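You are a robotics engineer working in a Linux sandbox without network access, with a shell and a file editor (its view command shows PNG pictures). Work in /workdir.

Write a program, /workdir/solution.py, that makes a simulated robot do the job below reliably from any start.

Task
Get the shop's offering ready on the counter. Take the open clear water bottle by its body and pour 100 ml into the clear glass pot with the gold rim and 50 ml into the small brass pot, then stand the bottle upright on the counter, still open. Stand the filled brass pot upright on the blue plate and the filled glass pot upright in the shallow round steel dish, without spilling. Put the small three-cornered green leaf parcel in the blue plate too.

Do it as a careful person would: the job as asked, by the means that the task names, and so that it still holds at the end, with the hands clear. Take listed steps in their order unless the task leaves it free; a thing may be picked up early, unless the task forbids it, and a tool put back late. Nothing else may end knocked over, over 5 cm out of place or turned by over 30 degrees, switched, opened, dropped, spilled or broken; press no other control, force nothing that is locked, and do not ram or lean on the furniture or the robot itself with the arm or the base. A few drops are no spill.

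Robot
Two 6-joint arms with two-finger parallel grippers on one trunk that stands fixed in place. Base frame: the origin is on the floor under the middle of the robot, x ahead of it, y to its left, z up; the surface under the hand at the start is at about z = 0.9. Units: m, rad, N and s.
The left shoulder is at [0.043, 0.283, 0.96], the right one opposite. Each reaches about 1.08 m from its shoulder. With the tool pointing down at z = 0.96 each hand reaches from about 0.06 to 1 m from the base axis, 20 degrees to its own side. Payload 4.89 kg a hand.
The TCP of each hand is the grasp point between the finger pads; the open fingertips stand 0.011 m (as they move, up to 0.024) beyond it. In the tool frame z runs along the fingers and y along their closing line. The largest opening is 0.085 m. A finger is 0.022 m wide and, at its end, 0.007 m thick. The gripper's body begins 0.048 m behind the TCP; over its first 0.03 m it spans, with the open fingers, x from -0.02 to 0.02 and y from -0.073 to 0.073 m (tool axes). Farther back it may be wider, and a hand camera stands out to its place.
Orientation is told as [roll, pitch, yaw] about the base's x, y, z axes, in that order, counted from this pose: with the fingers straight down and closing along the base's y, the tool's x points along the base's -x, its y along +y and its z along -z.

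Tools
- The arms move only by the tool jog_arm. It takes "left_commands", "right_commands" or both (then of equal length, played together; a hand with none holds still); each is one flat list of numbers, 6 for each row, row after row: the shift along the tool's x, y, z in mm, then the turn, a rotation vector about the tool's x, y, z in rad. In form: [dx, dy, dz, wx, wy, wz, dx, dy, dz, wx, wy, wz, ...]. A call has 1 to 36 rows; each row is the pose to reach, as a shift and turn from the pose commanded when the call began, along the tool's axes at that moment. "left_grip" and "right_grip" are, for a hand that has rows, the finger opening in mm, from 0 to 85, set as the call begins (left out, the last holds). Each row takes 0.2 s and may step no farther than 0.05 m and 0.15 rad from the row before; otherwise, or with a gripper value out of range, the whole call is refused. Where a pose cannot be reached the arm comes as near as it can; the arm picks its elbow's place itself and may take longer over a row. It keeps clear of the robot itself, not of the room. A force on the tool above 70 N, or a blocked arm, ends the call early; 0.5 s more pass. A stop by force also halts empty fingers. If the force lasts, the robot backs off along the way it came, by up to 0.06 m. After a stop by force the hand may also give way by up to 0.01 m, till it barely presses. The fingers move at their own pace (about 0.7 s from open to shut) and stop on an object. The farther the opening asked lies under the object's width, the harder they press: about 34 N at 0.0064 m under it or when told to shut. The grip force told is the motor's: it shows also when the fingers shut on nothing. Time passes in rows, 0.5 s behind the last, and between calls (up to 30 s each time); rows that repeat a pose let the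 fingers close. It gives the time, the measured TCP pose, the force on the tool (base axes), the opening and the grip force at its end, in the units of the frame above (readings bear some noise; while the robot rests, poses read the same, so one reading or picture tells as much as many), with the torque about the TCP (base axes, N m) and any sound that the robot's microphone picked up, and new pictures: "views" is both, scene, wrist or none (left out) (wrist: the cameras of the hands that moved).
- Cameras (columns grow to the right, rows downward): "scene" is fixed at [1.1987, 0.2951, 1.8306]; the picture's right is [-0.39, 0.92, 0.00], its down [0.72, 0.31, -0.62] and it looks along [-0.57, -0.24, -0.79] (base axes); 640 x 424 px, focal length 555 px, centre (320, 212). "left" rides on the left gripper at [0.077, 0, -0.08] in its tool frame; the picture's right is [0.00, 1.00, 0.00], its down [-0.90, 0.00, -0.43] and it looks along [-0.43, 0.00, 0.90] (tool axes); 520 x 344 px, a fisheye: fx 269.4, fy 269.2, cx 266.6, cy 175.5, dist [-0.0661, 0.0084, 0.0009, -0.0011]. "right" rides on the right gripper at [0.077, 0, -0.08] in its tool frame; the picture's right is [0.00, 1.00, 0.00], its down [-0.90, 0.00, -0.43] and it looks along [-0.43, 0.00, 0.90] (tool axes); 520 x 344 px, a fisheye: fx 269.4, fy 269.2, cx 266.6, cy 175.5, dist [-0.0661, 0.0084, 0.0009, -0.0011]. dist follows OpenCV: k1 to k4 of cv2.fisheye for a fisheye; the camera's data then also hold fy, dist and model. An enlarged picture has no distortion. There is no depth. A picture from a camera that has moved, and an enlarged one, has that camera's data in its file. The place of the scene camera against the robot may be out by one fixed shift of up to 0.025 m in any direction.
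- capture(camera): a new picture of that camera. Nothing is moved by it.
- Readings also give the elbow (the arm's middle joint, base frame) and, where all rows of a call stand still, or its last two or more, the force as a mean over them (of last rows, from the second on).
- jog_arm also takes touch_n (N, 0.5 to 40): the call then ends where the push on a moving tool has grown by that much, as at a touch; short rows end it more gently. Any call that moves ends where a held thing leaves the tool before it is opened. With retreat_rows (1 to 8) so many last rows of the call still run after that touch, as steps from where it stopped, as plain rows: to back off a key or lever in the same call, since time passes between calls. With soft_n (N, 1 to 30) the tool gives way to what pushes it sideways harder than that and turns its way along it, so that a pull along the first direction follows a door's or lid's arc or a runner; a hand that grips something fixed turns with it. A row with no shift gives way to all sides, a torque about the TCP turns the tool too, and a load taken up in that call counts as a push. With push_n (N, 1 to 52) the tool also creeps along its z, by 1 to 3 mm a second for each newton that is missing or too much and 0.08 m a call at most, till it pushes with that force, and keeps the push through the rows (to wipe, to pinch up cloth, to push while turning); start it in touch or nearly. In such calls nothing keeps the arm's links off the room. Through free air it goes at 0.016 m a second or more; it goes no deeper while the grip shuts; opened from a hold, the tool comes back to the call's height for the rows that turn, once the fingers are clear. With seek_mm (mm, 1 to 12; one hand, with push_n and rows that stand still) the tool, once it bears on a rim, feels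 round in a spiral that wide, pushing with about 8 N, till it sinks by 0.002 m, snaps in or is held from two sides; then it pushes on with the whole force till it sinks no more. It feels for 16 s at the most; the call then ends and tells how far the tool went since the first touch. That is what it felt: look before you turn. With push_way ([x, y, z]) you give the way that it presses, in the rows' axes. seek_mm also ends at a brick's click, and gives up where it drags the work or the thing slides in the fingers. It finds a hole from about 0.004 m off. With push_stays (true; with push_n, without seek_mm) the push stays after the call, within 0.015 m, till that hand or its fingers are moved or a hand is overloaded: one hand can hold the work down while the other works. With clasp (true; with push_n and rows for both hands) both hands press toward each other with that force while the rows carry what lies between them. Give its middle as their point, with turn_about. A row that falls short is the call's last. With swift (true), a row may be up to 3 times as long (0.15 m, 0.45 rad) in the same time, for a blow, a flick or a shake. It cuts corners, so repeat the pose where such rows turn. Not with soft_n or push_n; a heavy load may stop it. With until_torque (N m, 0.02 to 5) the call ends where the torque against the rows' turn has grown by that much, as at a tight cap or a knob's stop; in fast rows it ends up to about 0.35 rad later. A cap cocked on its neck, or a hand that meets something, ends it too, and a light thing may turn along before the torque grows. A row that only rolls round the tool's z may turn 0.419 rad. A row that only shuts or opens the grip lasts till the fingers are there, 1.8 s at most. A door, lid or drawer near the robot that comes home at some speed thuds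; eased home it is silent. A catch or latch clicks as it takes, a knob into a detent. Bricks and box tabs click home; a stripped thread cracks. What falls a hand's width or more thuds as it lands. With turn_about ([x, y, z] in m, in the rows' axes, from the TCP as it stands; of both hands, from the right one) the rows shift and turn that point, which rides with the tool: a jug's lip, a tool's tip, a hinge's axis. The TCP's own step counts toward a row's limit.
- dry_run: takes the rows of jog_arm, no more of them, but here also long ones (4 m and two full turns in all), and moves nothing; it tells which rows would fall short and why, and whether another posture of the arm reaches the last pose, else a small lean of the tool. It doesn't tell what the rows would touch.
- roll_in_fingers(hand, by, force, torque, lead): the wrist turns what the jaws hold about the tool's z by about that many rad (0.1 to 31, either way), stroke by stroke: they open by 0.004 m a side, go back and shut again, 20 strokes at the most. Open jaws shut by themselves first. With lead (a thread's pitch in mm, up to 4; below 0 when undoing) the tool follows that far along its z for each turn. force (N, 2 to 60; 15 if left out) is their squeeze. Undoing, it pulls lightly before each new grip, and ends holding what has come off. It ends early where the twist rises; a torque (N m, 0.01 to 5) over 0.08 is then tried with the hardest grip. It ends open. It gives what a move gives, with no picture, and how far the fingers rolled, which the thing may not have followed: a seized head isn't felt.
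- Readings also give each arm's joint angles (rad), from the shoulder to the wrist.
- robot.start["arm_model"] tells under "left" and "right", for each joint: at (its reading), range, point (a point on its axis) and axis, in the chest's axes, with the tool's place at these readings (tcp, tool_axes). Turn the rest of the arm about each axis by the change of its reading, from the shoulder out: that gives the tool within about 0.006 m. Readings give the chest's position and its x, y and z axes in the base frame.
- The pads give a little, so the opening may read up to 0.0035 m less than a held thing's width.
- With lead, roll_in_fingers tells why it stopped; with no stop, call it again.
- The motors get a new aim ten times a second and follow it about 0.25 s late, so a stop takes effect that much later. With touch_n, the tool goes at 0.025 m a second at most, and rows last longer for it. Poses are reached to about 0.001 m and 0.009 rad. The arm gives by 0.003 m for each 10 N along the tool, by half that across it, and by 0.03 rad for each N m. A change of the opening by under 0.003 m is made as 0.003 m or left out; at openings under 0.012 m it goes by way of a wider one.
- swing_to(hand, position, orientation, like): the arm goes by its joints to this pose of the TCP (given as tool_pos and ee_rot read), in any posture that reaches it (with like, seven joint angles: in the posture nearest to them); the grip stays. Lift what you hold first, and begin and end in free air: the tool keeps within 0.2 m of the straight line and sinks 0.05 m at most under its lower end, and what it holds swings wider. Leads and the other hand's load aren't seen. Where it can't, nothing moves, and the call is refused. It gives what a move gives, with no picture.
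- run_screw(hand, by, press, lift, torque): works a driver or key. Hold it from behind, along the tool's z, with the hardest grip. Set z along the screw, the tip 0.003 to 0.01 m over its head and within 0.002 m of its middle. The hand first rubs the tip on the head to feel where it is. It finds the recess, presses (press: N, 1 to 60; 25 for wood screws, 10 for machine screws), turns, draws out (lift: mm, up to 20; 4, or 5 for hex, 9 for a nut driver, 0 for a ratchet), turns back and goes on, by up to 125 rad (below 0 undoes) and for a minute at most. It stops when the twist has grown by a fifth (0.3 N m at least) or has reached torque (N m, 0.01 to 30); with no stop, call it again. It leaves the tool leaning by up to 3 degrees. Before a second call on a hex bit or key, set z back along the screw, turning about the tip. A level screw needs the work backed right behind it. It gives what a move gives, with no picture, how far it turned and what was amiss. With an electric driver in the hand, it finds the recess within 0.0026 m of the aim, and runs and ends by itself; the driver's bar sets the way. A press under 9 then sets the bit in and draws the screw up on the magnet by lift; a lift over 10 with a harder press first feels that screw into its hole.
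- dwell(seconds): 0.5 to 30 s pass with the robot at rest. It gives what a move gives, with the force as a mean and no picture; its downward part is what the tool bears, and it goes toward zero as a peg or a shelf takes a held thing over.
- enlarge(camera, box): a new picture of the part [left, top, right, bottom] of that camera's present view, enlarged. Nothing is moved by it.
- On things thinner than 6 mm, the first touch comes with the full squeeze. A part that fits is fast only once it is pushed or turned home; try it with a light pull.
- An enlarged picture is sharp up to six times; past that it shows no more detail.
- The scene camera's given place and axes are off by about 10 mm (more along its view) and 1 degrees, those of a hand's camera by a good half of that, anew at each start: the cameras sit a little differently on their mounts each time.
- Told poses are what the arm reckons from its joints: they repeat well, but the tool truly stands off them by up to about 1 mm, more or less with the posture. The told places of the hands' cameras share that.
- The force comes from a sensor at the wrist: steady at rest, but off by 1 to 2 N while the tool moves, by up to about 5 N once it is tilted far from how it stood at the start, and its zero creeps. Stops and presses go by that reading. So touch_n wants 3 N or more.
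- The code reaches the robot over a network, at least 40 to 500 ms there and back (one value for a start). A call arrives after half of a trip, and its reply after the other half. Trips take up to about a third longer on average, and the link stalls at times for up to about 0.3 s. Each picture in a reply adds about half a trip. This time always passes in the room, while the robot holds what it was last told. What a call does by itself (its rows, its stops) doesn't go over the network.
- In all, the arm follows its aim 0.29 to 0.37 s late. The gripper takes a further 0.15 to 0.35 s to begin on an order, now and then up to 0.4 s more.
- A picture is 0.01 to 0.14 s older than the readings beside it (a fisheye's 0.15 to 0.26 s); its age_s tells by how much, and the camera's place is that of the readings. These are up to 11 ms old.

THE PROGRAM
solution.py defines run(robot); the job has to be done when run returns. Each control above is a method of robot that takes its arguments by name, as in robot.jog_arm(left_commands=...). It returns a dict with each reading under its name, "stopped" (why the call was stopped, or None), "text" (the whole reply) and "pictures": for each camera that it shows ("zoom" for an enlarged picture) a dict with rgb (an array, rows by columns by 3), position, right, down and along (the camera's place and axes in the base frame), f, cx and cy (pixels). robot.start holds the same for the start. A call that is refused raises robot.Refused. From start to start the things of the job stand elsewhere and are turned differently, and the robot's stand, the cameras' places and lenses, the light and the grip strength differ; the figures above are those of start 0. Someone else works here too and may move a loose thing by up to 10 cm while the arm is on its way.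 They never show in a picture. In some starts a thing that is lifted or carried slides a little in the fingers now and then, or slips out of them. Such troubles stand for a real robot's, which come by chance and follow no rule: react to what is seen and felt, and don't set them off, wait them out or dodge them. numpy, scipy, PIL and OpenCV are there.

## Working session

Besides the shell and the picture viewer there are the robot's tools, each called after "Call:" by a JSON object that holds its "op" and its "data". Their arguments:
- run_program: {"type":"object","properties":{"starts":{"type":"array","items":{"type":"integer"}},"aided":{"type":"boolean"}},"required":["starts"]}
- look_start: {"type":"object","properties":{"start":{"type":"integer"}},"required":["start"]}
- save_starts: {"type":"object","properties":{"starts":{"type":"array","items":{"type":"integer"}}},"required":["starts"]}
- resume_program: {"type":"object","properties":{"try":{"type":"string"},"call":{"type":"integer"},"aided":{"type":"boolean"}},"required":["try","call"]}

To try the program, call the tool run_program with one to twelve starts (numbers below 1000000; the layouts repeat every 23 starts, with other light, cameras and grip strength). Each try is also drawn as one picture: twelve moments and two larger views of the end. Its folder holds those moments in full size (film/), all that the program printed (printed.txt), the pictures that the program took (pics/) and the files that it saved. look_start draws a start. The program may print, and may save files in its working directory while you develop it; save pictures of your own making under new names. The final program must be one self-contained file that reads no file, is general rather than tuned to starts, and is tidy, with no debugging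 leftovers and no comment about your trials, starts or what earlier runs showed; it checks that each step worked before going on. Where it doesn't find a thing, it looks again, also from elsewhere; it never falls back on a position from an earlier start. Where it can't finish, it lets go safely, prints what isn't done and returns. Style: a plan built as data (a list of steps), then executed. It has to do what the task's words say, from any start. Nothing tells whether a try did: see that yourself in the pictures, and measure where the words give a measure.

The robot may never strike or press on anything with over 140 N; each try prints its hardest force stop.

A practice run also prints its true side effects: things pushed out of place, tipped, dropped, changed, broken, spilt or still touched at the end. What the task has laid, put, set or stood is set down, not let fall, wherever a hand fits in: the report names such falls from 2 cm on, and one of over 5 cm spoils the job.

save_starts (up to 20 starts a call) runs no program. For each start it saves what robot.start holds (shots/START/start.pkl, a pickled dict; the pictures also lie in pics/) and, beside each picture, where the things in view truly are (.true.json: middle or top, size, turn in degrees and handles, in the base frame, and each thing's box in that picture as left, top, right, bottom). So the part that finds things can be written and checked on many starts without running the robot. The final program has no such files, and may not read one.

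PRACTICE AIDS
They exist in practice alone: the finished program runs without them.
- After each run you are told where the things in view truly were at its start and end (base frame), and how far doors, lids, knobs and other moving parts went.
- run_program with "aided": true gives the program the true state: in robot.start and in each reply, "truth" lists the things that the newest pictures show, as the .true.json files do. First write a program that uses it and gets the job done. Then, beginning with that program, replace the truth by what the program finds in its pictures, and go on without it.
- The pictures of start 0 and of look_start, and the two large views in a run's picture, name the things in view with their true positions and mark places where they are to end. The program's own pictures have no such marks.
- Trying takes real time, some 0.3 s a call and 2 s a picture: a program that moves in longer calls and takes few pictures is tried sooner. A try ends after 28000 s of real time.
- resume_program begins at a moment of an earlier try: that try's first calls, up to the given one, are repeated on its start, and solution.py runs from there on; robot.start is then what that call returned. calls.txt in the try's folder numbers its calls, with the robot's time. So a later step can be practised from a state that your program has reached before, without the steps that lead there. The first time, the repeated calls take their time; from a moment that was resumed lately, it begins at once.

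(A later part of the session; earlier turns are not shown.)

```bash
cd /workdir; ls; ls runs | tail -15; cat build.sh dev.sh; wc -l src/*.py; grep -n "PRINT\|STOP\|SEIZED\|MOVED\|LANDED\|STEP" runs/029_start1090/log.txt | tail -80
```

```text
build.sh
dev.py
dev.sh
dish.pkl
dish2.pkl
dish3.pkl
ed.py
exp1.py
exp2.py
exp3.py
exp4.py
exp5.py
exp6.py
exp7.py
exp8.py
gauges.pkl
gauges2.pkl
gauges3.pkl
lg.sh
lib.py
mont.py
pics
rl.py
runs
shore.pkl
shots
sights.pkl
sol.py
solution.py
src
src_015
src_018
src_020
src_021
src_027
src_029
start0
t1.py
t10.py
t11.py
t12.py
t13.py
t14.py
t15.py
t16.py
t17.py
t18.py
t19.py
t19b.py
t2.py
t20.py
t21.py
t22.py
t23.py
t24.py
t25.py
t26.py
t27.py
t28.py
t29.py
t3.py
t30.py
t31.py
t32.py
t33.py
t34.py
t35.py
t36.py
t37.py
t38.py
t39.py
t4.py
t40.py
t41.py
t42.py
t43.py
t44.py
t45.py
t46.py
t47.py
t48.py
t49.py
t5.py
t50.py
t51.py
t52.py
t53.py
t54.py
t55.py
t56.py
t57.py
t58.py
t59.py
t6.py
t60.py
t61.py
t62.py
t63.py
t64.py
t65.py
t66.py
t67.py
t68.py
t7.py
t8.py
t9.py
view
views.pkl
x_common.py
x_debug.py
x_force.py
x_upright.py
028_start1078
028_start1079
028_start1080
029_start1081
029_start1082
029_start1083
029_start1084
029_start1085
029_start1086
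029_start1087
029_start1088
029_start1089
029_start1090
029_start1091
029_start1092
cat src/*.py > sol.py
sh build.sh; cat sol.py x_debug.py > solution.py; python3 -c "import solution"
  109 src/a_head.py
   60 src/b_things.py
  291 src/c_vision.py
  235 src/d_arms.py
   65 src/e_water.py
  301 src/f_eyes.py
  294 src/g_planner.py
  509 src/h_job.py
 1864 total
1:   0.0 STEP find the things
49:  35.0 STEP pour 100 ml into the glass pot
59:  67.9 SEIZED right bottle 0.0644 26.9
146: 199.2 STEP pour 50 ml into the brass pot
156: 221.6 LANDED bottle slide -2.1
166: 248.0 SEIZED left bottle 0.0647 26.9
225: 343.7 STEP stand the bottle on the counter
236: 366.9 LANDED bottle slide 1.0
239: 371.2 STEP measure what is left in the bottle
240: 371.2 PRINT Poured 103 ml into the glass pot
241: 371.2 PRINT Poured 52 ml into the brass pot
247: 371.2 PRINT The bottle holds 152 ml less than before
248: 371.2 STEP stand the brass pot on the plate
256: 398.3 SEIZED left brass pot 0.0573 27.5
264: 410.2 LANDED brass pot slide 0.1
269: 418.7 LANDED brass pot slide -0.5
276: 423.8 STEP stand the glass pot in the dish
286: 452.2 SEIZED right glass pot 0.0636 22.6
293: 460.5 LANDED glass pot slide 2.9
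298: 468.2 LANDED glass pot slide 0.2
305: 473.4 STEP put the parcel in the plate
315: 497.5 PRINT put the parcel in the plate: the fingers met something above the parcel
329: 527.9 SEIZED left parcel 0.0382 21.8
339: 542.2 LANDED parcel slide 9.7
346: 547.4 STEP clear the hands and check the offering
362: 571.3 PRINT Done
```

```bash
cd /workdir; cat src/h_job.py
```

```text
# ---------------------------------------------------------------------------------------------
# The job
# ---------------------------------------------------------------------------------------------

SHORTFALL = 2.5         # ml; a pour that is shorter than this is topped up
SURPLUS_TRUST = 0.6     # the share of a dose's error that is expected of the next one too
USUAL_FILL = 500.0      # ml; where the water level is first looked for
STILL = 0.005           # a thing that is seen this close to its place has not been moved
RIM_GAP = 0.016         # under a load that crosses a rim; it may slide a little on the way
MOST_SLIDE = 0.006      # a pot that has slid farther in the fingers is taken anew
MOST_BOTTLE_SLIDE = (0.045, 0.2)    # the same for the bottle, in m and rad

# The left hand's poses for finding the things (x, y, z, bearing, dip); the right one mirrors them.
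SURVEY = [(0.53, 0.24, 1.34, 0.0, np.pi / 2), (0.60, 0.42, 1.29, -1.5, 1.4),
          (0.45, 0.50, 1.30, 0.0, np.pi / 2), (0.62, 0.16, 1.32, 0.8, np.pi / 2)]


class Job:
    """The steps of the job. Each can be run again after a trouble, and checks its own result."""

    def __init__(self, robot):
        self.link = Link(robot)
        self.hands = {side: Hand(self.link, side) for side in SIDES}
        self.eyes = Eyes(self.link, self.hands)
        self.planner = Planner(self.hands, self.eyes)
        self.places = self.eyes.places
        self.volume = USUAL_FILL
        self.first_volume = None
        self.gauged = None      # the bottle's pose in the hand when it was last known in full
        self.surplus = 0.0      # the bottle pours as if it held so many ml more than it does
        self.poured = dict.fromkeys(MEASURES, 0.0)
        self.fallen = set()

    # Moving and looking

    def holder(self, name):
        return next((hand for hand in self.hands.values() if hand.held == name), None)

    def go(self, hand, goal, *onward):
        """Take a hand to a pose, and straight onward; if the other is in the way, it makes room."""
        if hand.pose.gap(goal)[0] < 0.01 and hand.pose.gap(goal)[1] < 0.05:
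            return hand.move(goal, *onward)
        corners = self.planner.route(hand, goal)
        other = self.planner.other(hand)
        if corners is None and not other.held:
            other.move(*self.planner.route(other, rest_pose(other.side)) or [])
            corners = self.planner.route(hand, goal)
        if corners is None:
            raise Trouble(f"there is no free way for the {hand.side} hand")
        hand.move(*corners, *onward)

    def rest(self, hand):
        self.go(hand, rest_pose(hand.side))

    def watch(self, hand, sights, avoid, dip, flank=UP):
        """Put a free hand where its camera has these sights, clear of the spheres to avoid."""
        for pose in self.planner.lookout(hand, sights, avoid, dip, flank):
            corners = self.planner.route(hand, pose)
            if corners:
                return hand.move(*corners)
        self.rest(hand)

    def observe(self, hand, target, on_bottle):
        """Turn a free hand's camera on one target."""
        sights = [(target, self.eyes.blockers(on_bottle, but=hand))]
        self.watch(hand, sights, self.planner.other(hand).spheres(), 0.5 if on_bottle else 0.9)

    def nearer_hand(self, place):
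        return self.hands["left" if place.p[1] > 0 else "right"]

    def find(self, name):
        """See where a thing is now: at its place, round about, from elsewhere, or anywhere."""
        eyes = self.eyes
        if eyes.look(name) or not eyes.search([name]):
            return
        free = [hand for hand in self.hands.values() if not hand.held]
        for hand in sorted(free, key=lambda hand: -hand.pose.p[2]):
            self.observe(hand, mark_target(name, self.places[name]), name == "bottle")
            if eyes.look(name) or not eyes.search([name]) or not eyes.search([name], WORK_AREA):
                return
        raise Trouble(f"the {name} is not to be found")

    def stayed(self, name, hand, within=STILL):
        """Look at a thing; tells whether it and the hand are still as they were planned for."""
        place, tool = self.places[name], hand.pose
        self.find(name)
        distance, angle = place.gap(self.places[name])
        return distance < within and angle < 0.15 and tool.gap(hand.pose)[0] < STILL

    def glance(self, start, goal):
        """Look again at the things along a way, as far as they are in plain view."""
        for name, place in list(self.places.items()):
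            near = segment_gap(place.p, start * [1, 1, 0] + place.p[2] * UP,
                               goal * [1, 1, 0] + place.p[2] * UP) < 0.2 + KINDS[name].radius
            if (near and self.eyes.cameras_for(mark_target(name, place), name == "bottle", 0.6)
                    and not self.eyes.look(name, most=1)):
                self.eyes.search([name])

    # Taking and letting go

    def choose(self, options, what):
        cost, choice = min(options, key=lambda option: option[0])
        if cost >= NO_WAY:
            raise Trouble(f"no way was found to {what}")
        return choice

    def seize(self, hand, name, hold):
        """Shut the fingers on a thing and lift it a little."""
        hand.grip(0.0)
        if not hand.grips(name):
            raise Trouble(f"the fingers did not get the {name}")
        hand.held, hand.hold, hand.origin = name, hold, self.places[name]
        self.eyes.forget(name)
        hand.move(self.carrying(hand, hand.load.at_height(hand.origin.p[2])))
        if not hand.grips(name):
            raise Slip(f"the {name} has slipped out of the fingers")

    def carrying(self, hand, place):
        """The tool's pose with its load just above a place."""
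        return place.shifted(GRIPS[hand.held].carry * UP) @ hand.hold.inverse()

    def land(self, hand, place):
        """Lower the load by touch onto a place below it; gives how far it has slid down."""
        depth = hand.load.p[2] - place.p[2]
        if not hand.lower(depth + 0.015, depth - 0.008) or not hand.grips(hand.held):
            raise Trouble(f"the {hand.held} did not come to stand")
        slide = hand.load.p[2] - place.p[2]
        hand.hold = hand.pose.inverse() @ hand.load.at_height(place.p[2])
        return slide

    def let_go(self, hand):
        name, landed = hand.held, hand.load
        hand.grip(GRIPS[name].opening)
        hand.held = None
        self.eyes.forget(name, landed)
        self.draw_back(hand)

    def set_down(self, hand, place):
        self.go(hand, self.carrying(hand, place))
        if hand.held == "bottle":
            self.eyes.check_hold(hand)
            hand.move(self.carrying(hand, place))
        self.land(hand, place)
        self.let_go(hand)

    def draw_back(self, hand):
        """Take the open fingers away from what stands between them."""
        tool = hand.pose
        ahead = tool.R @ UP
        shift = 0.07 * UP if ahead[2] < -0.8 else -BOTTLE_APPROACH * unit(ahead * [1, 1, 0])
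        hand.move(tool.shifted(shift))

    def recover(self):
        """After a trouble: note what has been lost, put down all but the bottle, free the hands."""
        for hand in self.hands.values():
            if hand.held and not hand.grips(hand.held):
                self.eyes.forget(hand.held, standing(hand.load.at_height(COUNTER_Z).p))
                self.fallen.add(hand.held)
                hand.held = None
            if hand.held in VESSELS:
                self.set_down(hand, hand.origin)
            elif not hand.held and self.planner.straddles(hand):
                hand.grip(hand.opening + 0.02)
                self.draw_back(hand)

    def give_up(self):
        """Set down what is held and take the hands away."""
        self.recover()
        if self.holder("bottle"):
            self.stand_bottle()
        for hand in self.hands.values():
            self.rest(hand)

    # The bottle

    def read_level(self):
        """Find the standing bottle; gives the millilitres in it, or None."""
        self.find("bottle")
        bottle, doubt = self.places["bottle"], 120.0 if self.first_volume else 250.0
        water = self.eyes.water(bottle, self.volume, doubt)
        if not water:
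            self.observe(self.nearer_hand(bottle), shore_target(bottle, self.volume), True)
            water = self.eyes.water(bottle, self.volume, doubt)
        return water and water.volume

    def take_bottle(self):
        """Take the bottle with the hand that is best placed for the pours still to do."""
        planner = self.planner
        volume = self.read_level()
        if volume is None:
            raise Trouble("the water level is not to be seen")
        self.volume, self.first_volume = volume, self.first_volume or volume
        due = [pot for pot in MEASURES if self.missing(pot)]
        options = []
        for hand in self.hands.values():
            costs = [planner.stance(hand, BOTTLE_HOLD, pot, volume, self.missing(pot))[0]
                     for pot in due]
            cost = planner.bottle_grasp(hand)[0] + costs[0] + min(sum(costs[1:]), 8)
            options.append((cost, hand))
        return self.grasp_bottle(self.choose(options, "pour"))

    def grasp_bottle(self, hand):
        self.rest(self.planner.other(hand))
        hand.grip(OPEN)
        for _ in range(4):
            bearing = self.choose([self.planner.bottle_grasp(hand)], "take the bottle")
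            grasp = standing(self.places["bottle"].p, bearing) @ BOTTLE_HOLD.inverse()
            self.go(hand, grasp.shifted(-BOTTLE_APPROACH * heading(bearing)))
            if self.stayed("bottle", hand):
                hand.move(standing(self.places["bottle"].p, bearing) @ BOTTLE_HOLD.inverse())
                self.seize(hand, "bottle", BOTTLE_HOLD)
                self.gauged = BOTTLE_HOLD
                return hand
        raise Trouble("the bottle does not stay in its place")

    def gauge(self, hand, bottle, doubt):
        """Hold the bottle at an upright pose; gives the millilitres in it, or None."""
        hand.move(bottle @ hand.hold.inverse())
        error = self.eyes.check_hold(hand)
        hand.move(bottle @ hand.hold.inverse())
        # A bottle that has slid along the pads may have shifted across them too.
        play = 0.0004 + 0.3 * length(hand.hold.apply(RING) - self.gauged.apply(RING))
        water = self.eyes.water(hand.load, self.volume, doubt, play) if error < 0.0012 else None
        if water:
            hand.hold = self.gauged = swung(hand.hold, water.swing)
        return water and water.volume

    def rim(self, pot):
        return self.places[pot].p + KINDS[pot].height * UP

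    def face(self, hand, pot):
        """Bring the upright bottle before a pot, with the other hand's camera on both."""
        other, amount = self.planner.other(hand), self.missing(pot)
        for _ in range(4):
            self.find(pot)
            self.glance(hand.pose.p, self.places[pot].p)
            cost, stance = self.planner.stance(hand, hand.hold, pot, self.volume, amount)
            if cost >= NO_WAY:
                self.stand_bottle()
                raise Trouble(f"the {hand.side} hand cannot pour into the {pot}")
            brim = brim_tilt(self.volume)
            bottles = [stance.bottle(self.rim(pot), tilt) for tilt in np.linspace(0, brim + 0.1, 9)]
            tools = [bottle @ hand.hold.inverse() for bottle in bottles]
            upright, tilted = (hand.spheres([tools[i]], loaded=False) for i in (0, -1))
            sights = [(neck_target(bottles[0]), upright),
                      (shore_target(bottles[0], self.volume - amount / 2), upright),
                      (neck_target(bottles[-1]), tilted),
                      (mark_target(pot, self.places[pot]), hand.spheres([tools[-1]]))]
            swept = hand.spheres(sampled([hand.pose, tools[0]])[::4] + tools)
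            self.watch(other, sights, swept, 0.4, flank=bottles[0].R @ Y)
            if self.stayed(pot, hand):
                self.go(hand, tools[0])
                if not hand.can_follow(tools):
                    raise Trouble(f"the {hand.side} arm cannot tilt the bottle there")
                if self.stayed(pot, hand):
                    return stance
        raise Trouble(f"the {pot} does not stay in its place")

    def tilt(self, hand, stance, rim, goal):
        """Turn the bottle along a stance, from its present tilt to another."""
        start = hand.tilt
        tilts = start + (goal - start) * np.r_[eased(int(abs(goal - start) / 0.065) + 2), 1.0]
        hand.follow([stance.bottle(rim, tilt) @ hand.hold.inverse() for tilt in tilts])

    def aim(self, hand, stance, pot, rim, tilt):
        """With the lip above the pot, see the two again and set it right."""
        for _ in range(4):
            self.eyes.check_hold(hand)
            if not self.eyes.look(pot, most=1) or length(self.rim(pot) - rim) > 0.006:
                raise Trouble(f"the {pot} is no longer under the bottle")
            goal = stance.bottle(rim, tilt)
            miss = length(goal.apply(LIP) - hand.load.apply(LIP))
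            hand.move(goal @ hand.hold.inverse())
            if miss < 0.004:
                return
        raise Trouble("the bottle keeps sliding in the fingers")

    def let_out(self, hand, stance, pot, rim, dose):
        """Tilt the bottle over a pot, pour a dose by the flow law, and right the bottle again."""
        volume = self.volume + self.surplus
        ready = brim_tilt(volume) - READY_GAP
        try:
            self.tilt(hand, stance, rim, ready)
            self.aim(hand, stance, pot, rim, ready)
            self.book(pot, dose)
            hand.follow([stance.bottle(rim, tilt) @ hand.hold.inverse()
                         for tilt in dose_tilts(volume, dose)])
        finally:
            if hand.grips("bottle"):
                self.tilt(hand, stance, rim, 0.0)

    def book(self, pot, amount):
        self.poured[pot] += amount
        self.volume -= amount

    def missing(self, pot):
        """Millilitres still to be poured into a pot."""
        rest = MEASURES[pot] - self.poured[pot]
        return rest if rest > SHORTFALL else 0.0

    def pour(self, pot):
        """Pour a pot's measure in doses; the water level in the bottle tells what each came to."""
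        if not self.missing(pot):
            return
        hand = self.holder("bottle")
        if hand and np.any(np.greater(hand.hold.gap(BOTTLE_HOLD), MOST_BOTTLE_SLIDE)):
            self.stand_bottle()
        hand = self.holder("bottle") or self.take_bottle()
        stance = self.face(hand, pot)
        rim = self.rim(pot)
        upright = stance.bottle(rim, 0.0)
        self.volume = self.gauge(hand, upright, 40.0) or self.volume
        self.surplus *= SURPLUS_TRUST
        for _ in range(7):
            dose = np.interp(self.missing(pot), MISSING, DOSES)
            self.let_out(hand, stance, pot, rim, dose)
            extra = self.volume - (self.gauge(hand, upright, 25.0 + dose / 2) or self.volume)
            self.book(pot, extra)
            self.surplus = np.clip(self.surplus + SURPLUS_TRUST * extra, -50.0, 50.0)
            if not self.missing(pot):
                return
        raise Trouble(f"the {pot} holds only {self.poured[pot]:.0f} ml")

    def stand_bottle(self):
        hand = self.holder("bottle")
        if hand:
            self.glance(hand.pose.p, hand.origin.p)
            spot = self.choose([self.planner.bottle_spot(hand)], "stand the bottle")
            self.rest(self.planner.other(hand))
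            self.set_down(hand, spot)
        self.find("bottle")

    def take_stock(self):
        """Tell what has been poured, and what the standing bottle has lost in all."""
        for pot, amount in self.poured.items():
            print(f"Poured {amount:.0f} ml into the {pot}")
        volume = self.read_level()
        if volume:
            print(f"The bottle holds {self.first_volume - volume:.0f} ml less than before")

    # The pots and the parcel

    def make_way(self, name):
        """Stand the bottle elsewhere if it is all that keeps the hands from a thing."""
        planner = self.planner
        if planner.carrier(name)[0] >= NO_WAY > planner.carrier(name, ["bottle"])[0]:
            options = [(planner.bottle_grasp(hand)[0], hand) for hand in self.hands.values()]
            self.grasp_bottle(self.choose(options, "move the bottle"))
        if self.holder("bottle"):
            self.stand_bottle()

    def take(self, name):
        """Take a thing from above, with the hand that is best placed to bring it to its vessel."""
        for _ in range(4):
            self.make_way(name)
            hand, hold = self.choose([self.planner.carrier(name)], f"take the {name}")
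            self.rest(self.planner.other(hand))
            self.go(hand, (self.places[name] @ hold.inverse()).shifted(HOVER * UP))
            hand.grip(GRIPS[name].opening)
            if self.stayed(name, hand):
                grasp = self.places[name] @ hold.inverse()
                hand.move(grasp.shifted(HOVER * UP))
                if hand.lower(HOVER) and hand.pose.p[2] > grasp.p[2] + 0.004:
                    raise Trouble(f"the fingers met something above the {name}")
                self.seize(hand, name, hold)
                return hand
        raise Trouble(f"the {name} does not stay in its place")

    def seat(self, hand):
        name = hand.held
        return self.choose([self.planner.seat(hand, name, hand.hold)], f"set the {name} down")

    def bring(self, hand):
        """Carry a load low to the side of its vessel; tells whether it may go on from there.

        A pot is stood down there, to feel whether it has slid and to keep it safe meanwhile.
        """
        name, vessel = hand.held, VESSELS[hand.held]
        self.glance(hand.load.p, self.places[vessel].p)
        gate = self.planner.gate(hand, vessel, self.seat(hand).R)
        if gate is None:
            return True
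        self.go(hand, self.carrying(hand, gate))
        hand.origin = gate
        if name not in MEASURES:
            self.find(vessel)
            return True
        slide = self.land(hand, gate)
        return self.stayed(vessel, hand, 0.02) and slide < MOST_SLIDE

    def lift_in(self, hand):
        """Lift a load over the rim of its vessel and stand it inside."""
        vessel = VESSELS[hand.held]
        for _ in range(3):
            seat = self.seat(hand)
            above = seat.at_height(COUNTER_Z + KINDS[vessel].height + RIM_GAP)
            self.go(hand, above @ hand.hold.inverse(), self.carrying(hand, seat))
            hold = hand.hold
            self.land(hand, seat)
            if self.stayed(vessel, hand, 0.01):
                return
            hand.hold = hold
        raise Trouble(f"the {vessel} does not stay in its place")

    def check_upright(self, pot):
        """Look closely at a pot that has fallen: its outline fits only if it still stands."""
        place = self.places[pot]
        hand = self.nearer_hand(place)
        self.observe(hand, mark_target(pot, place), False)
        sighting = self.eyes.sight(hand.side, pot, place.p)
        if not sighting or sighting.quality < 0.55:
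            raise Trouble(f"the {pot} has fallen and is not seen to stand upright")

    def is_put(self, name):
        vessel = VESSELS[name]
        self.find(name)
        if name in self.fallen and name in MEASURES:
            self.check_upright(name)
        self.find(vessel)
        return self.planner.lies_in(name, vessel, 0.02 if vessel == "dish" else 0.07)

    def put(self, name):
        """Get a thing into its vessel. If it has slid on the way, it is taken anew."""
        for _ in range(4):
            if self.is_put(name):
                return
            hand = self.take(name)
            if self.bring(hand):
                self.lift_in(hand)
            self.let_go(hand)
        raise Trouble(f"the {name} is not in the {VESSELS[name]}")

    # First and last

    def survey(self):
        """Find all the things from above; seeing them from several sides calibrates the cameras."""
        for hand in self.hands.values():
            hand.move(hand.pose.at_height(SURVEY[0][2]))
        for index, (x, y, z, bearing, dip) in enumerate(SURVEY):
            for side, sign in SIDES.items():
                pose = Pose(np.array([x, sign * y, z]), tool_axes(sign * bearing, dip))
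                self.go(self.hands[side], pose)
            unseen = [name for name in KINDS
                      if name not in self.places or not self.eyes.look(name, most=3)]
            if unseen:
                self.eyes.search(unseen, WORK_AREA)
            missing = [name for name in KINDS if name not in self.places and name != "cap"]
            if self.eyes.align_scene() and index and not missing:
                break
        if missing:
            raise Trouble("not found: " + ", ".join(missing))
        self.eyes.tolerance = 0.004
        self.planner.mark_counter()

    def finish(self):
        """Take the hands away and see that everything is still as it should be."""
        for name in VESSELS:
            for hand in self.hands.values():
                if not hand.held:
                    self.rest(hand)
            self.put(name)
        self.find("bottle")
        for hand in self.hands.values():
            self.rest(hand)


Step = namedtuple("Step", "title action arguments", defaults=[()])
PLAN = [
    Step("find the things", Job.survey),
    Step("pour 100 ml into the glass pot", Job.pour, ["glass pot"]),
    Step("pour 50 ml into the brass pot", Job.pour, ["brass pot"]),
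    Step("stand the bottle on the counter", Job.stand_bottle),
    Step("measure what is left in the bottle", Job.take_stock),
    Step("stand the brass pot on the plate", Job.put, ["brass pot"]),
    Step("stand the glass pot in the dish", Job.put, ["glass pot"]),
    Step("put the parcel in the plate", Job.put, ["parcel"]),
    Step("clear the hands and check the offering", Job.finish),
]
ATTEMPTS = 9


def carry_out(job, step):
    """Run a step, and again after each trouble; tells whether it worked."""
    job.planner.whim = 0.0
    for attempt in range(ATTEMPTS):
        try:
            if attempt:
                job.recover()
            step.action(job, *step.arguments)
            return True
        except Trouble as trouble:
            print(f"{step.title}: {trouble}")
            if not isinstance(trouble, Slip):
                job.planner.whim = min(job.planner.whim + 1.0, 3.0)
    return False


def run(robot):
    job = Job(robot)
    for index, step in enumerate(PLAN):
        if not carry_out(job, step):
            carry_out(job, Step("let go", Job.give_up))
            print("Not done: " + "; ".join(later.title for later in PLAN[index:]))
            return
    print("Done")
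    for name in sorted(job.fallen - {"parcel"}):
        print(f"The {name} slipped out of the fingers on the way and may have lost water")
```

```bash
cd /workdir; sed -n 303,362p runs/029_start1090/log.txt | cut -c1-220; ls runs/029_start1090 | head -20
```

```text
 473.4   see dish right q0.72 [0 0 0]  #337
 473.4   see dish scene q0.57 [0 0 0]  #338
 473.4 STEP put the parcel in the plate
 473.4   see parcel scene q1.00 [0 0 0]  #339
 473.4   see parcel left q0.74 [ 1 -1  0]  #340
 473.4   see plate left q0.85 [0 0 0]  #341
 473.4   see plate scene q1.00 [0 0 0]  #342
 473.4   route right [ 0.4  -0.42  1.3 ] (3, np.float64(1.3))
 482.1   route left [0.66 0.22 0.98] (3, np.float64(1.299))
 488.9   see parcel left q0.99 [0 0 0]  #348
 488.9   see parcel right q0.97 [0 0 0]  #349
 497.5   lower True [0.6567 0.2161 0.9373]
 497.5 PRINT put the parcel in the plate: the fingers met something above the parcel
 501.6   see parcel left q0.28 [ -3 -22   7] REJECT #354
 501.6   see parcel right q0.39 [  1 -37   0] GLIMPSE #355
 501.6   see parcel scene q0.32 [-10 -22   2] REJECT #356
 501.6 UNSEEN parcel
 501.6   see parcel left q0.95 [ 1 -7  0]  #360
 501.6   see parcel right q0.97 [ 1 -7  0]  #361
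 501.6   see parcel scene q0.93 [ 1 -7  0]  #362
 501.6 SEARCH ['parcel'] missing []
 501.6   see plate scene q1.00 [0 0 0]  #363
 510.0   route left [0.67 0.15 0.98] (3, np.float64(1.007))
 514.4   see parcel left q0.97 [0 0 0]  #368
 514.4   see parcel right q0.92 [0 0 0]  #369
 523.8   lower False [0.6663 0.1537 0.9254]
 527.9 SEIZED left parcel 0.0382 21.8
 527.9   see plate scene q1.00 [0 0 0]  #374
 527.9   see bottle right q0.38 [0 1 0] GLIMPSE #375
 527.9   see bottle scene q0.96 [0 0 0]  #376
 527.9   see brass pot scene q0.88 [0 0 0]  #377
 527.9   route left [0.64 0.45 0.94] (3, np.float64(0.944))
 535.0   see plate scene q1.00 [0 0 0]  #380
 535.0   see plate left q0.48 [1 0 0]  #381
 535.0   route left [0.63 0.58 0.97] (3, np.float64(0.968))
 542.2   lower True [0.6291 0.5804 0.9387]
 542.2 LANDED parcel slide 9.7
 542.2   see plate scene q0.81 [0 0 0]  #385
 542.2   see plate left q0.71 [1 0 0]  #386
 547.4   see parcel left q0.97 [-3  4  0]  #389
 547.4   see parcel scene q0.82 [-4  4  0]  #390
 547.4   see plate left q0.94 [1 0 0]  #391
 547.4   see plate scene q0.88 [0 0 0]  #392
 547.4 STEP clear the hands and check the offering
 547.4   route left [0.4  0.42 1.3 ] (3, np.float64(1.3))
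 555.4   see brass pot left q0.85 [2 1 0]  #396
 555.4   see brass pot scene q0.90 [0 0 0]  #397
 555.4   see plate left q0.83 [0 0 0]  #398
 555.4   see plate scene q1.00 [0 0 0]  #399
 560.2   see glass pot right q1.00 [0 0 0]  #402
 560.2   see glass pot scene q0.99 [0 0 0]  #403
 560.2   see dish right q0.67 [0 0 0]  #404
 560.2   see dish scene q0.59 [0 0 0]  #405
 565.1   see parcel left q0.67 [1 0 0]  #408
 565.1   see parcel scene q0.56 [-1 -1  0] GLIMPSE #409
 565.1   see plate left q0.83 [0 0 0]  #410
 565.1   see plate scene q1.00 [0 0 0]  #411
 565.1   see bottle right q0.38 [0 1 0] GLIMPSE #412
 565.1   see bottle scene q0.94 [0 0 0]  #413
 571.3 PRINT Done
calls.txt
film
film.png
log.pkl
log.txt
pics
printed.txt
solution.py
```

```bash
cd /workdir; cat src/a_head.py src/b_things.py src/d_arms.py src/e_water.py
```

```text
"""Get the shop's offering ready: pour two measures of water and arrange the pots and the parcel.

The things are found by fitting their outlines in enlarged pictures, which also calibrates the
cameras. Arm poses are chosen with a sphere model of the robot. The water is poured in doses that
follow from the bottle's tilt, and each dose is measured by the water level in the bottle.
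"""
from collections import namedtuple
from copy import copy
from dataclasses import dataclass, field, replace
from functools import cached_property
from itertools import product

import cv2
import numpy as np
from scipy.ndimage import gaussian_filter, gaussian_filter1d, maximum_filter
from scipy.optimize import brentq, least_squares
from scipy.spatial.transform import Rotation

# ---------------------------------------------------------------------------------------------
# Geometry
# ---------------------------------------------------------------------------------------------

X, Y, UP = np.eye(3)
TOOL_DOWN = np.diag([-1.0, 1.0, -1.0])
COUNTER_Z = 0.9


def turn(vector):
    """Rotation matrix of a rotation vector."""
    return cv2.Rodrigues(np.asarray(vector, float))[0]


def turn_vector(matrix):
    return Rotation.from_matrix(matrix).as_rotvec()


def heading(angle):
    """Level unit vector(s) at an azimuth."""
    return np.stack([np.cos(angle), np.sin(angle), np.zeros_like(angle)], -1)


def azimuth(vector):
    return float(np.arctan2(vector[1], vector[0]))


def wrapped(angle):
    return (angle + np.pi) % (2 * np.pi) - np.pi


def length(vectors):
    return np.linalg.norm(vectors, axis=-1)


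def unit(vectors):
    return vectors / np.maximum(length(vectors), 1e-12)[..., None]


def ramp(values, zero, one):
    """0 at `zero`, 1 at `one`, clipped outside."""
    return np.clip((values - zero) / (one - zero), 0.0, 1.0)


def eased(count):
    """Shares of a way, in `count` steps that start and end gently."""
    shares = np.arange(1, count + 1) / count
    return shares ** 2 * (3 - 2 * shares)


def circle(radius, height, count=48):
    return radius * heading(np.arange(count) * 2 * np.pi / count) + height * UP


class Pose(namedtuple("Pose", "p R")):
    """A position and an orientation; `a @ b` chains poses."""

    def __matmul__(self, other):
        return Pose(self.p + self.R @ other.p, self.R @ other.R)

    def inverse(self):
        return Pose(-self.R.T @ self.p, self.R.T)

    def apply(self, points):
        return np.asarray(points) @ self.R.T + self.p

    def shifted(self, shift):
        return Pose(self.p + shift, self.R)

    def at_height(self, z):
        return self.shifted((z - self.p[2]) * UP)

    def gap(self, other):
        """Distance and angle to another pose."""
        cosine = (np.trace(self.R.T @ other.R) - 1) / 2
        return length(other.p - self.p), np.arccos(np.clip(cosine, -1, 1))

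    def toward(self, other, shares):
        spin = turn_vector(self.R.T @ other.R)
        return [Pose(self.p + s * (other.p - self.p), self.R @ turn(s * spin)) for s in shares]


def standing(position, yaw=0.0):
    return Pose(np.array(position, float), turn(yaw * UP))


def tool_axes(bearing, dip=np.pi / 2):
    """The tool points along `bearing`, `dip` below level, with its camera underneath."""
    return turn(bearing * UP) @ turn((dip - np.pi / 2) * Y) @ TOOL_DOWN


# ---------------------------------------------------------------------------------------------
# The things
# ---------------------------------------------------------------------------------------------


def lathe(*profile):
    return np.concatenate([circle(radius, height) for radius, height in profile])


@dataclass
class Kind:
    """Size and looks of a thing. Its frame has the origin under its middle, z up."""
    radius: float               # of the upright cylinder that holds it
    height: float
    mark: tuple                 # radius and height of the level circle by which it is known
    tint: tuple = None          # hue, hue tolerance (degrees) and least saturation
    band: float = 0.0           # half the thickness, if the mark is a thin ring
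    hull: np.ndarray = None     # points that span the outline of a solid thing
    creases: tuple = None       # radii and heights of the circular edges of a thing without a tint
    range_error: float = 0.02   # relative error of the distance told by its apparent size
    least_quality: float = 0.6  # share of the outline that has to be seen
    round: bool = True

    @property
    def middle(self):
        return self.mark[1] * UP


PARCEL = np.array([[-0.0556, 0.0191, 0.0], [0.0367, 0.0191, 0.0], [0.0, -0.0219, 0.0],
                   [-0.0562, 0.0219, 0.0175], [0.0365, 0.0219, 0.0143], [-0.0002, -0.0101, 0.0195]])
KINDS = {
    "bottle": Kind(0.034, 0.283, (0.0141, 0.267), (232, 16, 0.35), band=0.0017, range_error=0.01),
    "glass pot": Kind(0.043, 0.069, (0.0309, 0.0665), (42, 12, 0.4), band=0.003, range_error=0.005),
    "brass pot": Kind(0.029, 0.060, (0.0289, 0.0588), (36, 16, 0.45), least_quality=0.5, hull=lathe(
        (0.0166, 0.0), (0.0253, 0.0116), (0.0283, 0.0226), (0.0289, 0.0588))),
    "plate": Kind(0.110, 0.027, (0.1101, 0.0255), (206, 16, 0.3), hull=lathe((0.1101, 0.0255)),
                  range_error=0.003, least_quality=0.45),
    "dish": Kind(0.063, 0.023, (0.0605, 0.0215), range_error=1.0, least_quality=0.52, creases=(
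        (0.0495, 0.0033), (0.0568, 0.019), (0.0619, 0.0228), (0.0629, 0.0195))),
    "parcel": Kind(0.055, 0.020, (0.02, 0.012), (106, 33, 0.2), hull=PARCEL, range_error=1.0,
                   round=False),
    "cap": Kind(0.016, 0.016, (0.016, 0.016), (232, 16, 0.45),
                hull=lathe((0.016, 0.0), (0.016, 0.016))),
}

# How a thing is held: the height of the TCP above its foot, the opening before, the widths between
# which it is in the fingers, and the gap under it on its way, which is small so that a thing that
# slips comes to no harm.
Grip = namedtuple("Grip", "height opening widths carry")
GRIPS = {
    "bottle": Grip(0.110, 0.085, (0.059, 0.071), 0.014),
    "glass pot": Grip(0.070, 0.085, (0.057, 0.071), 0.010),
    "brass pot": Grip(0.043, 0.078, (0.051, 0.064), 0.010),
    "parcel": Grip(0.025, 0.060, (0.010, 0.050), 0.019),
}
FLOOR_Z = COUNTER_Z + 0.004     # inside the plate and the dish
MEASURES = {"glass pot": 100.0, "brass pot": 50.0}      # ml
VESSELS = {"brass pot": "plate", "glass pot": "dish", "parcel": "plate"}


# ---------------------------------------------------------------------------------------------
# Arms
# ---------------------------------------------------------------------------------------------

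SIDES = {"left": 1, "right": -1}
RIGHT_BASE = np.array([0.06, -0.42, 0.96])      # the left arm is the right one's mirror image
UPPER_ARM, FOREARM, WRIST_SIDE, WRIST_LINK, TOOL_LENGTH = 0.425, 0.392, 0.134, 0.1, 0.242
JOINT_LOW = np.array([-2.0, -1.2, 0.35, -1.0, 0.25, -2.9])
JOINT_HIGH = np.array([2.0, 1.8, 2.7, 4.6, 2.55, 2.9])
MAST = np.array([-0.04, 0.0])
OPEN = 0.085
ROW_SECONDS = 0.2
MOST_ROWS = 35
PAD_SPHERES, ARM_SPHERES = 4, 25                # the first so many spheres of an arm's model
BOTTLE_SPHERES = np.array([                     # heights and radii
    (0.028, 0.037), (0.06, 0.035), (0.095, 0.035), (0.13, 0.035), (0.165, 0.035),
    (0.195, 0.034), (0.225, 0.027), (0.25, 0.018), (0.272, 0.016)])


class Trouble(Exception):
    """Something did not go as planned; the step that met it is tried again."""


class Slip(Trouble):
    """A load has left the fingers, which is no reason to plan differently."""


def arm_model(side, poses, opening=OPEN):
    """Joint angles (n, 6) and covering spheres (n, m, 4) for n tool poses; NaN if out of reach."""
    mirror = np.array([1.0, -SIDES[side], 1.0])
    p = np.array([pose.p for pose in poses]) * mirror
    R = np.array([pose.R for pose in poses]) * mirror[:, None] * mirror
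    tool_x, tool_z = R[:, :, 0], R[:, :, 2]

    def dot(a, b):
        return np.sum(a * b, -1)

    wrist = p - TOOL_LENGTH * tool_z - RIGHT_BASE
    with np.errstate(invalid="ignore", divide="ignore"):
        pan = np.arctan2(wrist[:, 1], wrist[:, 0]) - np.arcsin(WRIST_SIDE / length(wrist[:, :2]))
        out = heading(pan)
        aside = np.cross(UP, out)
        pitch = np.arctan2(-dot(tool_z, out), -tool_z[:, 2])
        link = np.cos(pitch)[:, None] * out - np.sin(pitch)[:, None] * UP
        forearm_end = wrist - WRIST_LINK * link - WRIST_SIDE * aside
        bend = np.arccos((dot(forearm_end, forearm_end) - UPPER_ARM ** 2 - FOREARM ** 2)
                         / (2 * UPPER_ARM * FOREARM))
    lift = (np.arctan2(dot(forearm_end, out), forearm_end[:, 2])
            - np.arctan2(FOREARM * np.sin(bend), UPPER_ARM + FOREARM * np.cos(bend)))
    # A tool that points backward has to get there by way of the wrist's tightest fold.
    fold = np.arccos(np.clip(dot(tool_z, aside), -1, 1))
    fold = np.where((pitch > 0) & (fold > np.pi / 2), np.arccos(-length(tool_z[:, :2]).clip(0, 1)),
                    fold)
    joints = np.stack([pan, lift, bend, lift + bend - pitch, fold,
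                       np.arctan2(dot(tool_x, np.cross(link, tool_z)), -dot(tool_x, link))], -1)
    elbow = UPPER_ARM * (np.sin(lift)[:, None] * out + np.cos(lift)[:, None] * UP)
    links = [(wrist - share * WRIST_LINK * link, 0.052) for share in (0, 0.5, 1)]
    links += [(forearm_end + 0.06 * aside, 0.05)]
    links += [(forearm_end + share * (elbow - forearm_end), 0.055) for share in np.arange(6) / 5]
    links += [(share * elbow + WRIST_SIDE * aside, 0.062) for share in (0.4, 0.7, 1)]
    gripper = gripper_spheres(opening)
    centres = np.concatenate([p[:, None] + gripper[:, :3] @ R.transpose(0, 2, 1),
                              np.stack([centre for centre, _ in links], 1) + RIGHT_BASE], 1)
    radii = np.r_[gripper[:, 3], [radius for _, radius in links]]
    return joints, with_radii(centres * mirror, radii)


def gripper_spheres(opening):
    """Spheres over the gripper and its camera, in the tool frame, from the finger pads back."""
    half = opening / 2
    fingers = [(0, side * y, z, radius) for y, z, radius in (
        (half + 0.003, 0.008, 0.011), (half + 0.005, -0.012, 0.012),
        (half + 0.012, -0.04, 0.02), (0.045, -0.07, 0.025)) for side in (1, -1)]
    return np.array(fingers + [(0.077, 0, -0.09, 0.028), (0, 0, -0.095, 0.04),
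                               (0, 0, -0.14, 0.042), (0, 0, -0.19, 0.045)])


def with_radii(centres, radii):
    return np.concatenate([centres, np.broadcast_to(radii, centres.shape[:-1])[..., None]], -1)


def thing_spheres(name, pose):
    kind = KINDS[name]
    if name == "bottle":
        centres, radii = BOTTLE_SPHERES[:, :1] * UP, BOTTLE_SPHERES[:, 1]
    elif name == "parcel":
        corners = kind.hull[:3]
        centres, radii = 0.01 * UP + 0.85 * np.r_[corners, -corners / 2, [[0, 0, 0]]], 0.01
    else:
        centres, radii = [kind.height / 2 * UP], 1.05 * kind.radius
    return with_radii(pose.apply(centres), radii)


def outside(*gaps):
    """Distance to a box or cylinder from the signed gaps to its faces."""
    gaps = np.stack(np.broadcast_arrays(*gaps))
    return np.linalg.norm(np.maximum(gaps, 0), axis=0) + np.minimum(gaps.max(0), 0)


def sphere_gaps(spheres, others):
    """Least gap from each of n sets of spheres to the other spheres."""
    others = others.reshape(-1, 4)
    gaps = length(spheres[:, :, None, :3] - others[:, :3]) - spheres[:, :, None, 3] - others[:, 3]
    return gaps.min((1, 2))


class Link:
    """The robot's controls, with the newest readings."""

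    def __init__(self, robot):
        self.robot, self.readings = robot, robot.start

    def call(self, control, **arguments):
        try:
            reply = getattr(self.robot, control)(**arguments)
        except self.robot.Refused as refusal:
            raise Trouble(f"{control} was refused: {refusal}") from refusal
        self.readings = {**self.readings, **reply}
        return reply


class Hand:
    """One arm with its gripper, and what it holds."""

    def __init__(self, link, side):
        self.link, self.side = link, side
        self.held = None            # name of the thing held
        self.hold = None            # its pose in the tool frame
        self.origin = None          # where it was taken from
        # Rows count from the axes that were last commanded; the readings scatter round these.
        self.commanded = self.pose.R

    def reading(self, name):
        return np.array(self.link.readings[f"{self.side}_{name}"], float)

    @property
    def pose(self):
        axes = Rotation.from_euler("xyz", self.reading("ee_rot")).as_matrix() @ TOOL_DOWN
        return Pose(self.reading("tool_pos"), axes)

    @property
    def load(self):
        """The pose of the thing held."""
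        return self.pose @ self.hold

    @property
    def tilt(self):
        """How far the thing held leans."""
        return float(np.arccos(np.clip(self.load.R[2, 2], -1, 1)))

    @property
    def opening(self):
        return float(self.reading("grip_width"))

    def rows(self, poses):
        back = Pose(self.pose.p, self.commanded).inverse()
        steps = [back @ pose for pose in poses]
        flat = np.ravel([np.r_[1000 * step.p, turn_vector(step.R)] for step in steps])
        return {f"{self.side}_commands": flat.tolist()}

    def play(self, poses, **options):
        """Go through rows of poses; returns why the call was stopped, or None."""
        stopped = self.link.call("jog_arm", **self.rows(poses), **options)["stopped"]
        astray = stopped or self.pose.gap(poses[-1])[1] > 0.02
        self.commanded = poses[-1].toward(self.pose, [1.0 if astray else 0.2])[0].R
        if stopped and "left the tool" in stopped:
            self.link.call("dwell", seconds=1.0)
            raise Slip(f"the {self.held} has slipped out of the fingers")
        return stopped

    def can_follow(self, poses):
        return "every row is in reach" in self.link.call("dry_run", **self.rows(poses))["text"]

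    def follow(self, poses):
        """Go through rows of poses and check that the last one was reached."""
        stopped = self.play(poses)
        if stopped:
            raise Trouble(stopped)
        distance, angle = self.pose.gap(poses[-1])
        if distance > 0.008 or angle > 0.05:
            raise Trouble(f"the {self.side} hand fell short of its pose")

    def legs(self, start, goal):
        """A straight way as lists of rows that ease in and out, and more slowly with a load."""
        distance, angle = start.gap(goal)
        joints, _ = arm_model(self.side, start.toward(goal, np.linspace(0, 1, 21)))
        sweep = 20 * np.abs(np.nan_to_num(wrapped(np.diff(joints, axis=0)))).max()
        way = max(distance, angle / 3, min(sweep / 8, angle))
        speed, acceleration = (0.16, 0.5) if self.held else (0.22, 1.0)
        seconds = max(1.5 * way / speed, np.sqrt(6 * way / acceleration))
        count = int(np.ceil(seconds / ROW_SECONDS))
        if count > MOST_ROWS:
            middle = start.toward(goal, [0.5])[0]
            return self.legs(start, middle) + self.legs(middle, goal)
        return [start.toward(goal, eased(count))] if way > 0.0005 else []

    def move(self, *corners):
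        """Go straight from pose to pose, in as few calls as may be."""
        calls = []
        for start, goal in zip((self.pose, *corners), corners):
            for leg in self.legs(start, goal):
                if calls and len(calls[-1]) + len(leg) <= MOST_ROWS:
                    calls[-1] += leg
                else:
                    calls.append(leg)
        for poses in calls:
            self.follow(poses + poses[-1:])

    def lower(self, depth, free=0.0):
        """Go down by `depth` at the most, gently after the `free` part; tells of a touch."""
        free = max(free, 0.0)
        depths = np.r_[np.arange(free, 0, -0.005)[::-1], np.arange(depth, free, -0.002)[::-1]]
        poses = [self.pose.shifted(-down * UP) for down in depths]
        return self.play(poses, touch_n=3.5) is not None

    def grip(self, opening):
        self.link.call("jog_arm", **{f"{self.side}_commands": [0.0] * 24,
                                     f"{self.side}_grip": 1000 * min(opening, OPEN)})

    def grips(self, name):
        least, most = GRIPS[name].widths
        return least < self.opening < most

    def model(self, poses, opening=None, load=None):
        """Joints and spheres of the arm at tool poses, with a load: (name, pose in the tool)."""
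        joints, spheres = arm_model(self.side, poses, opening or self.opening)
        name, hold = load or (self.held, self.hold)
        if name:
            carried = [thing_spheres(name, pose @ hold) for pose in poses]
            spheres = np.concatenate([spheres, carried], 1)
        return joints, spheres

    def spheres(self, poses=None, loaded=True):
        spheres = self.model(poses or [self.pose])[1][:, :None if loaded else ARM_SPHERES]
        return spheres[np.isfinite(spheres).all(-1)]


# ---------------------------------------------------------------------------------------------
# Water
# ---------------------------------------------------------------------------------------------

MOUTH_Z = KINDS["bottle"].height
SLICES = np.arange(0.0025, MOUTH_Z, 0.001)
BORE = np.interp(SLICES, [0.0, 0.2, 0.215, 0.262], [0.0328, 0.0328, 0.0297, 0.0118])
MENISCUS = 0.0007                       # the shoreline shows so far inside the wall
FILLS = np.cumsum(np.pi * BORE ** 2) * 1e3
LIP = np.array([0.0128, 0.0, MOUTH_Z])
RING = KINDS["bottle"].middle           # the coloured ring on the neck
SILL = 0.0017                           # water begins to run when it stands so far above the lip
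WEIR_HEAD, WEIR_FLOW = 0.005, 14.0      # ml/s at this head; the flow goes with the head's square
CALM_FLOW = 13.0                        # ml/s
RUN_ON = 0.6                            # seconds for which the stream outlasts its rows
POURING_ROWS = (5, 28)                  # the least and the most for one dose
READY_GAP = 0.06                        # rad short of the tilt at which the water runs
BACK_STEPS = 0.11 * np.array([1, 2, 2.5, 2.5, 2.5])
# Too much cannot be taken back, and long doses err most, so each leaves some for the next one.
MISSING = (0.0, 7.0, 28.0, 50.0, 100.0)
DOSES = (0.0, 7.0, 21.0, 33.0, 72.0)


def upright_volume(level):
    """Millilitres in the upright bottle at a water level."""
    return float(np.interp(level, SLICES + 0.0005, FILLS))


def upright_level(volume):
    return float(np.interp(volume, FILLS, SLICES + 0.0005))


def tilted_volume(tilt, head):
    """Millilitres in the tilted bottle when the water stands `head` above the sill."""
    tilt = np.asarray(tilt)[..., None]
    shore = BORE[-1] + ((SLICES - MOUTH_Z) * np.cos(tilt) - SILL - head) / np.sin(tilt)
    shore = np.clip(shore / BORE, -1, 1)
    return 1e3 * np.sum(BORE ** 2 * (np.arccos(shore) - shore * np.sqrt(1 - shore ** 2)), -1)


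def brim_tilt(volume, head=0.0):
    """The tilt at which the water begins to run, or stands `head` higher."""
    return brentq(lambda tilt: tilted_volume(tilt, head) - volume, 0.5, 2.2)


def dose_tilts(volume, dose):
    """Tilts, row by row, that let a dose out in an even stream and then cut the stream off."""
    count = int(np.clip(np.ceil(dose / CALM_FLOW / ROW_SECONDS), *POURING_ROWS))
    head = WEIR_HEAD * np.sqrt(dose / (count * ROW_SECONDS + RUN_ON) / WEIR_FLOW)
    tilts = [brim_tilt(volume - out, head) for out in np.linspace(0, dose, count + 1)]
    return np.r_[(brim_tilt(volume) - READY_GAP + tilts[0]) / 2, tilts, tilts[-1] - BACK_STEPS]


def match_shore(picture, bottle, levels, reach):
    """The shoreline's middle, up to `reach` off the bottle's axis, and the share seen of it."""
    middles = bottle.apply(levels[:, None] * UP)
    radii = np.interp(levels, SLICES, BORE - MENISCUS)
    shores = middles[:, None] + radii[:, None, None] * circle(1, 0, 72)
    shifts = np.outer(np.arange(-reach, reach, 0.0005),
                      unit(np.cross(UP, bottle.p - picture.pose.p)))
    scores = np.array([picture.edge_share(shores + shift, 1.5) for shift in shifts])
    shift, level = np.unravel_index(gaussian_filter(scores, (3.0, 4.0)).argmax(), scores.shape)
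    return middles[level] + shifts[shift], maximum_filter(scores, 7)[shift, level]
```

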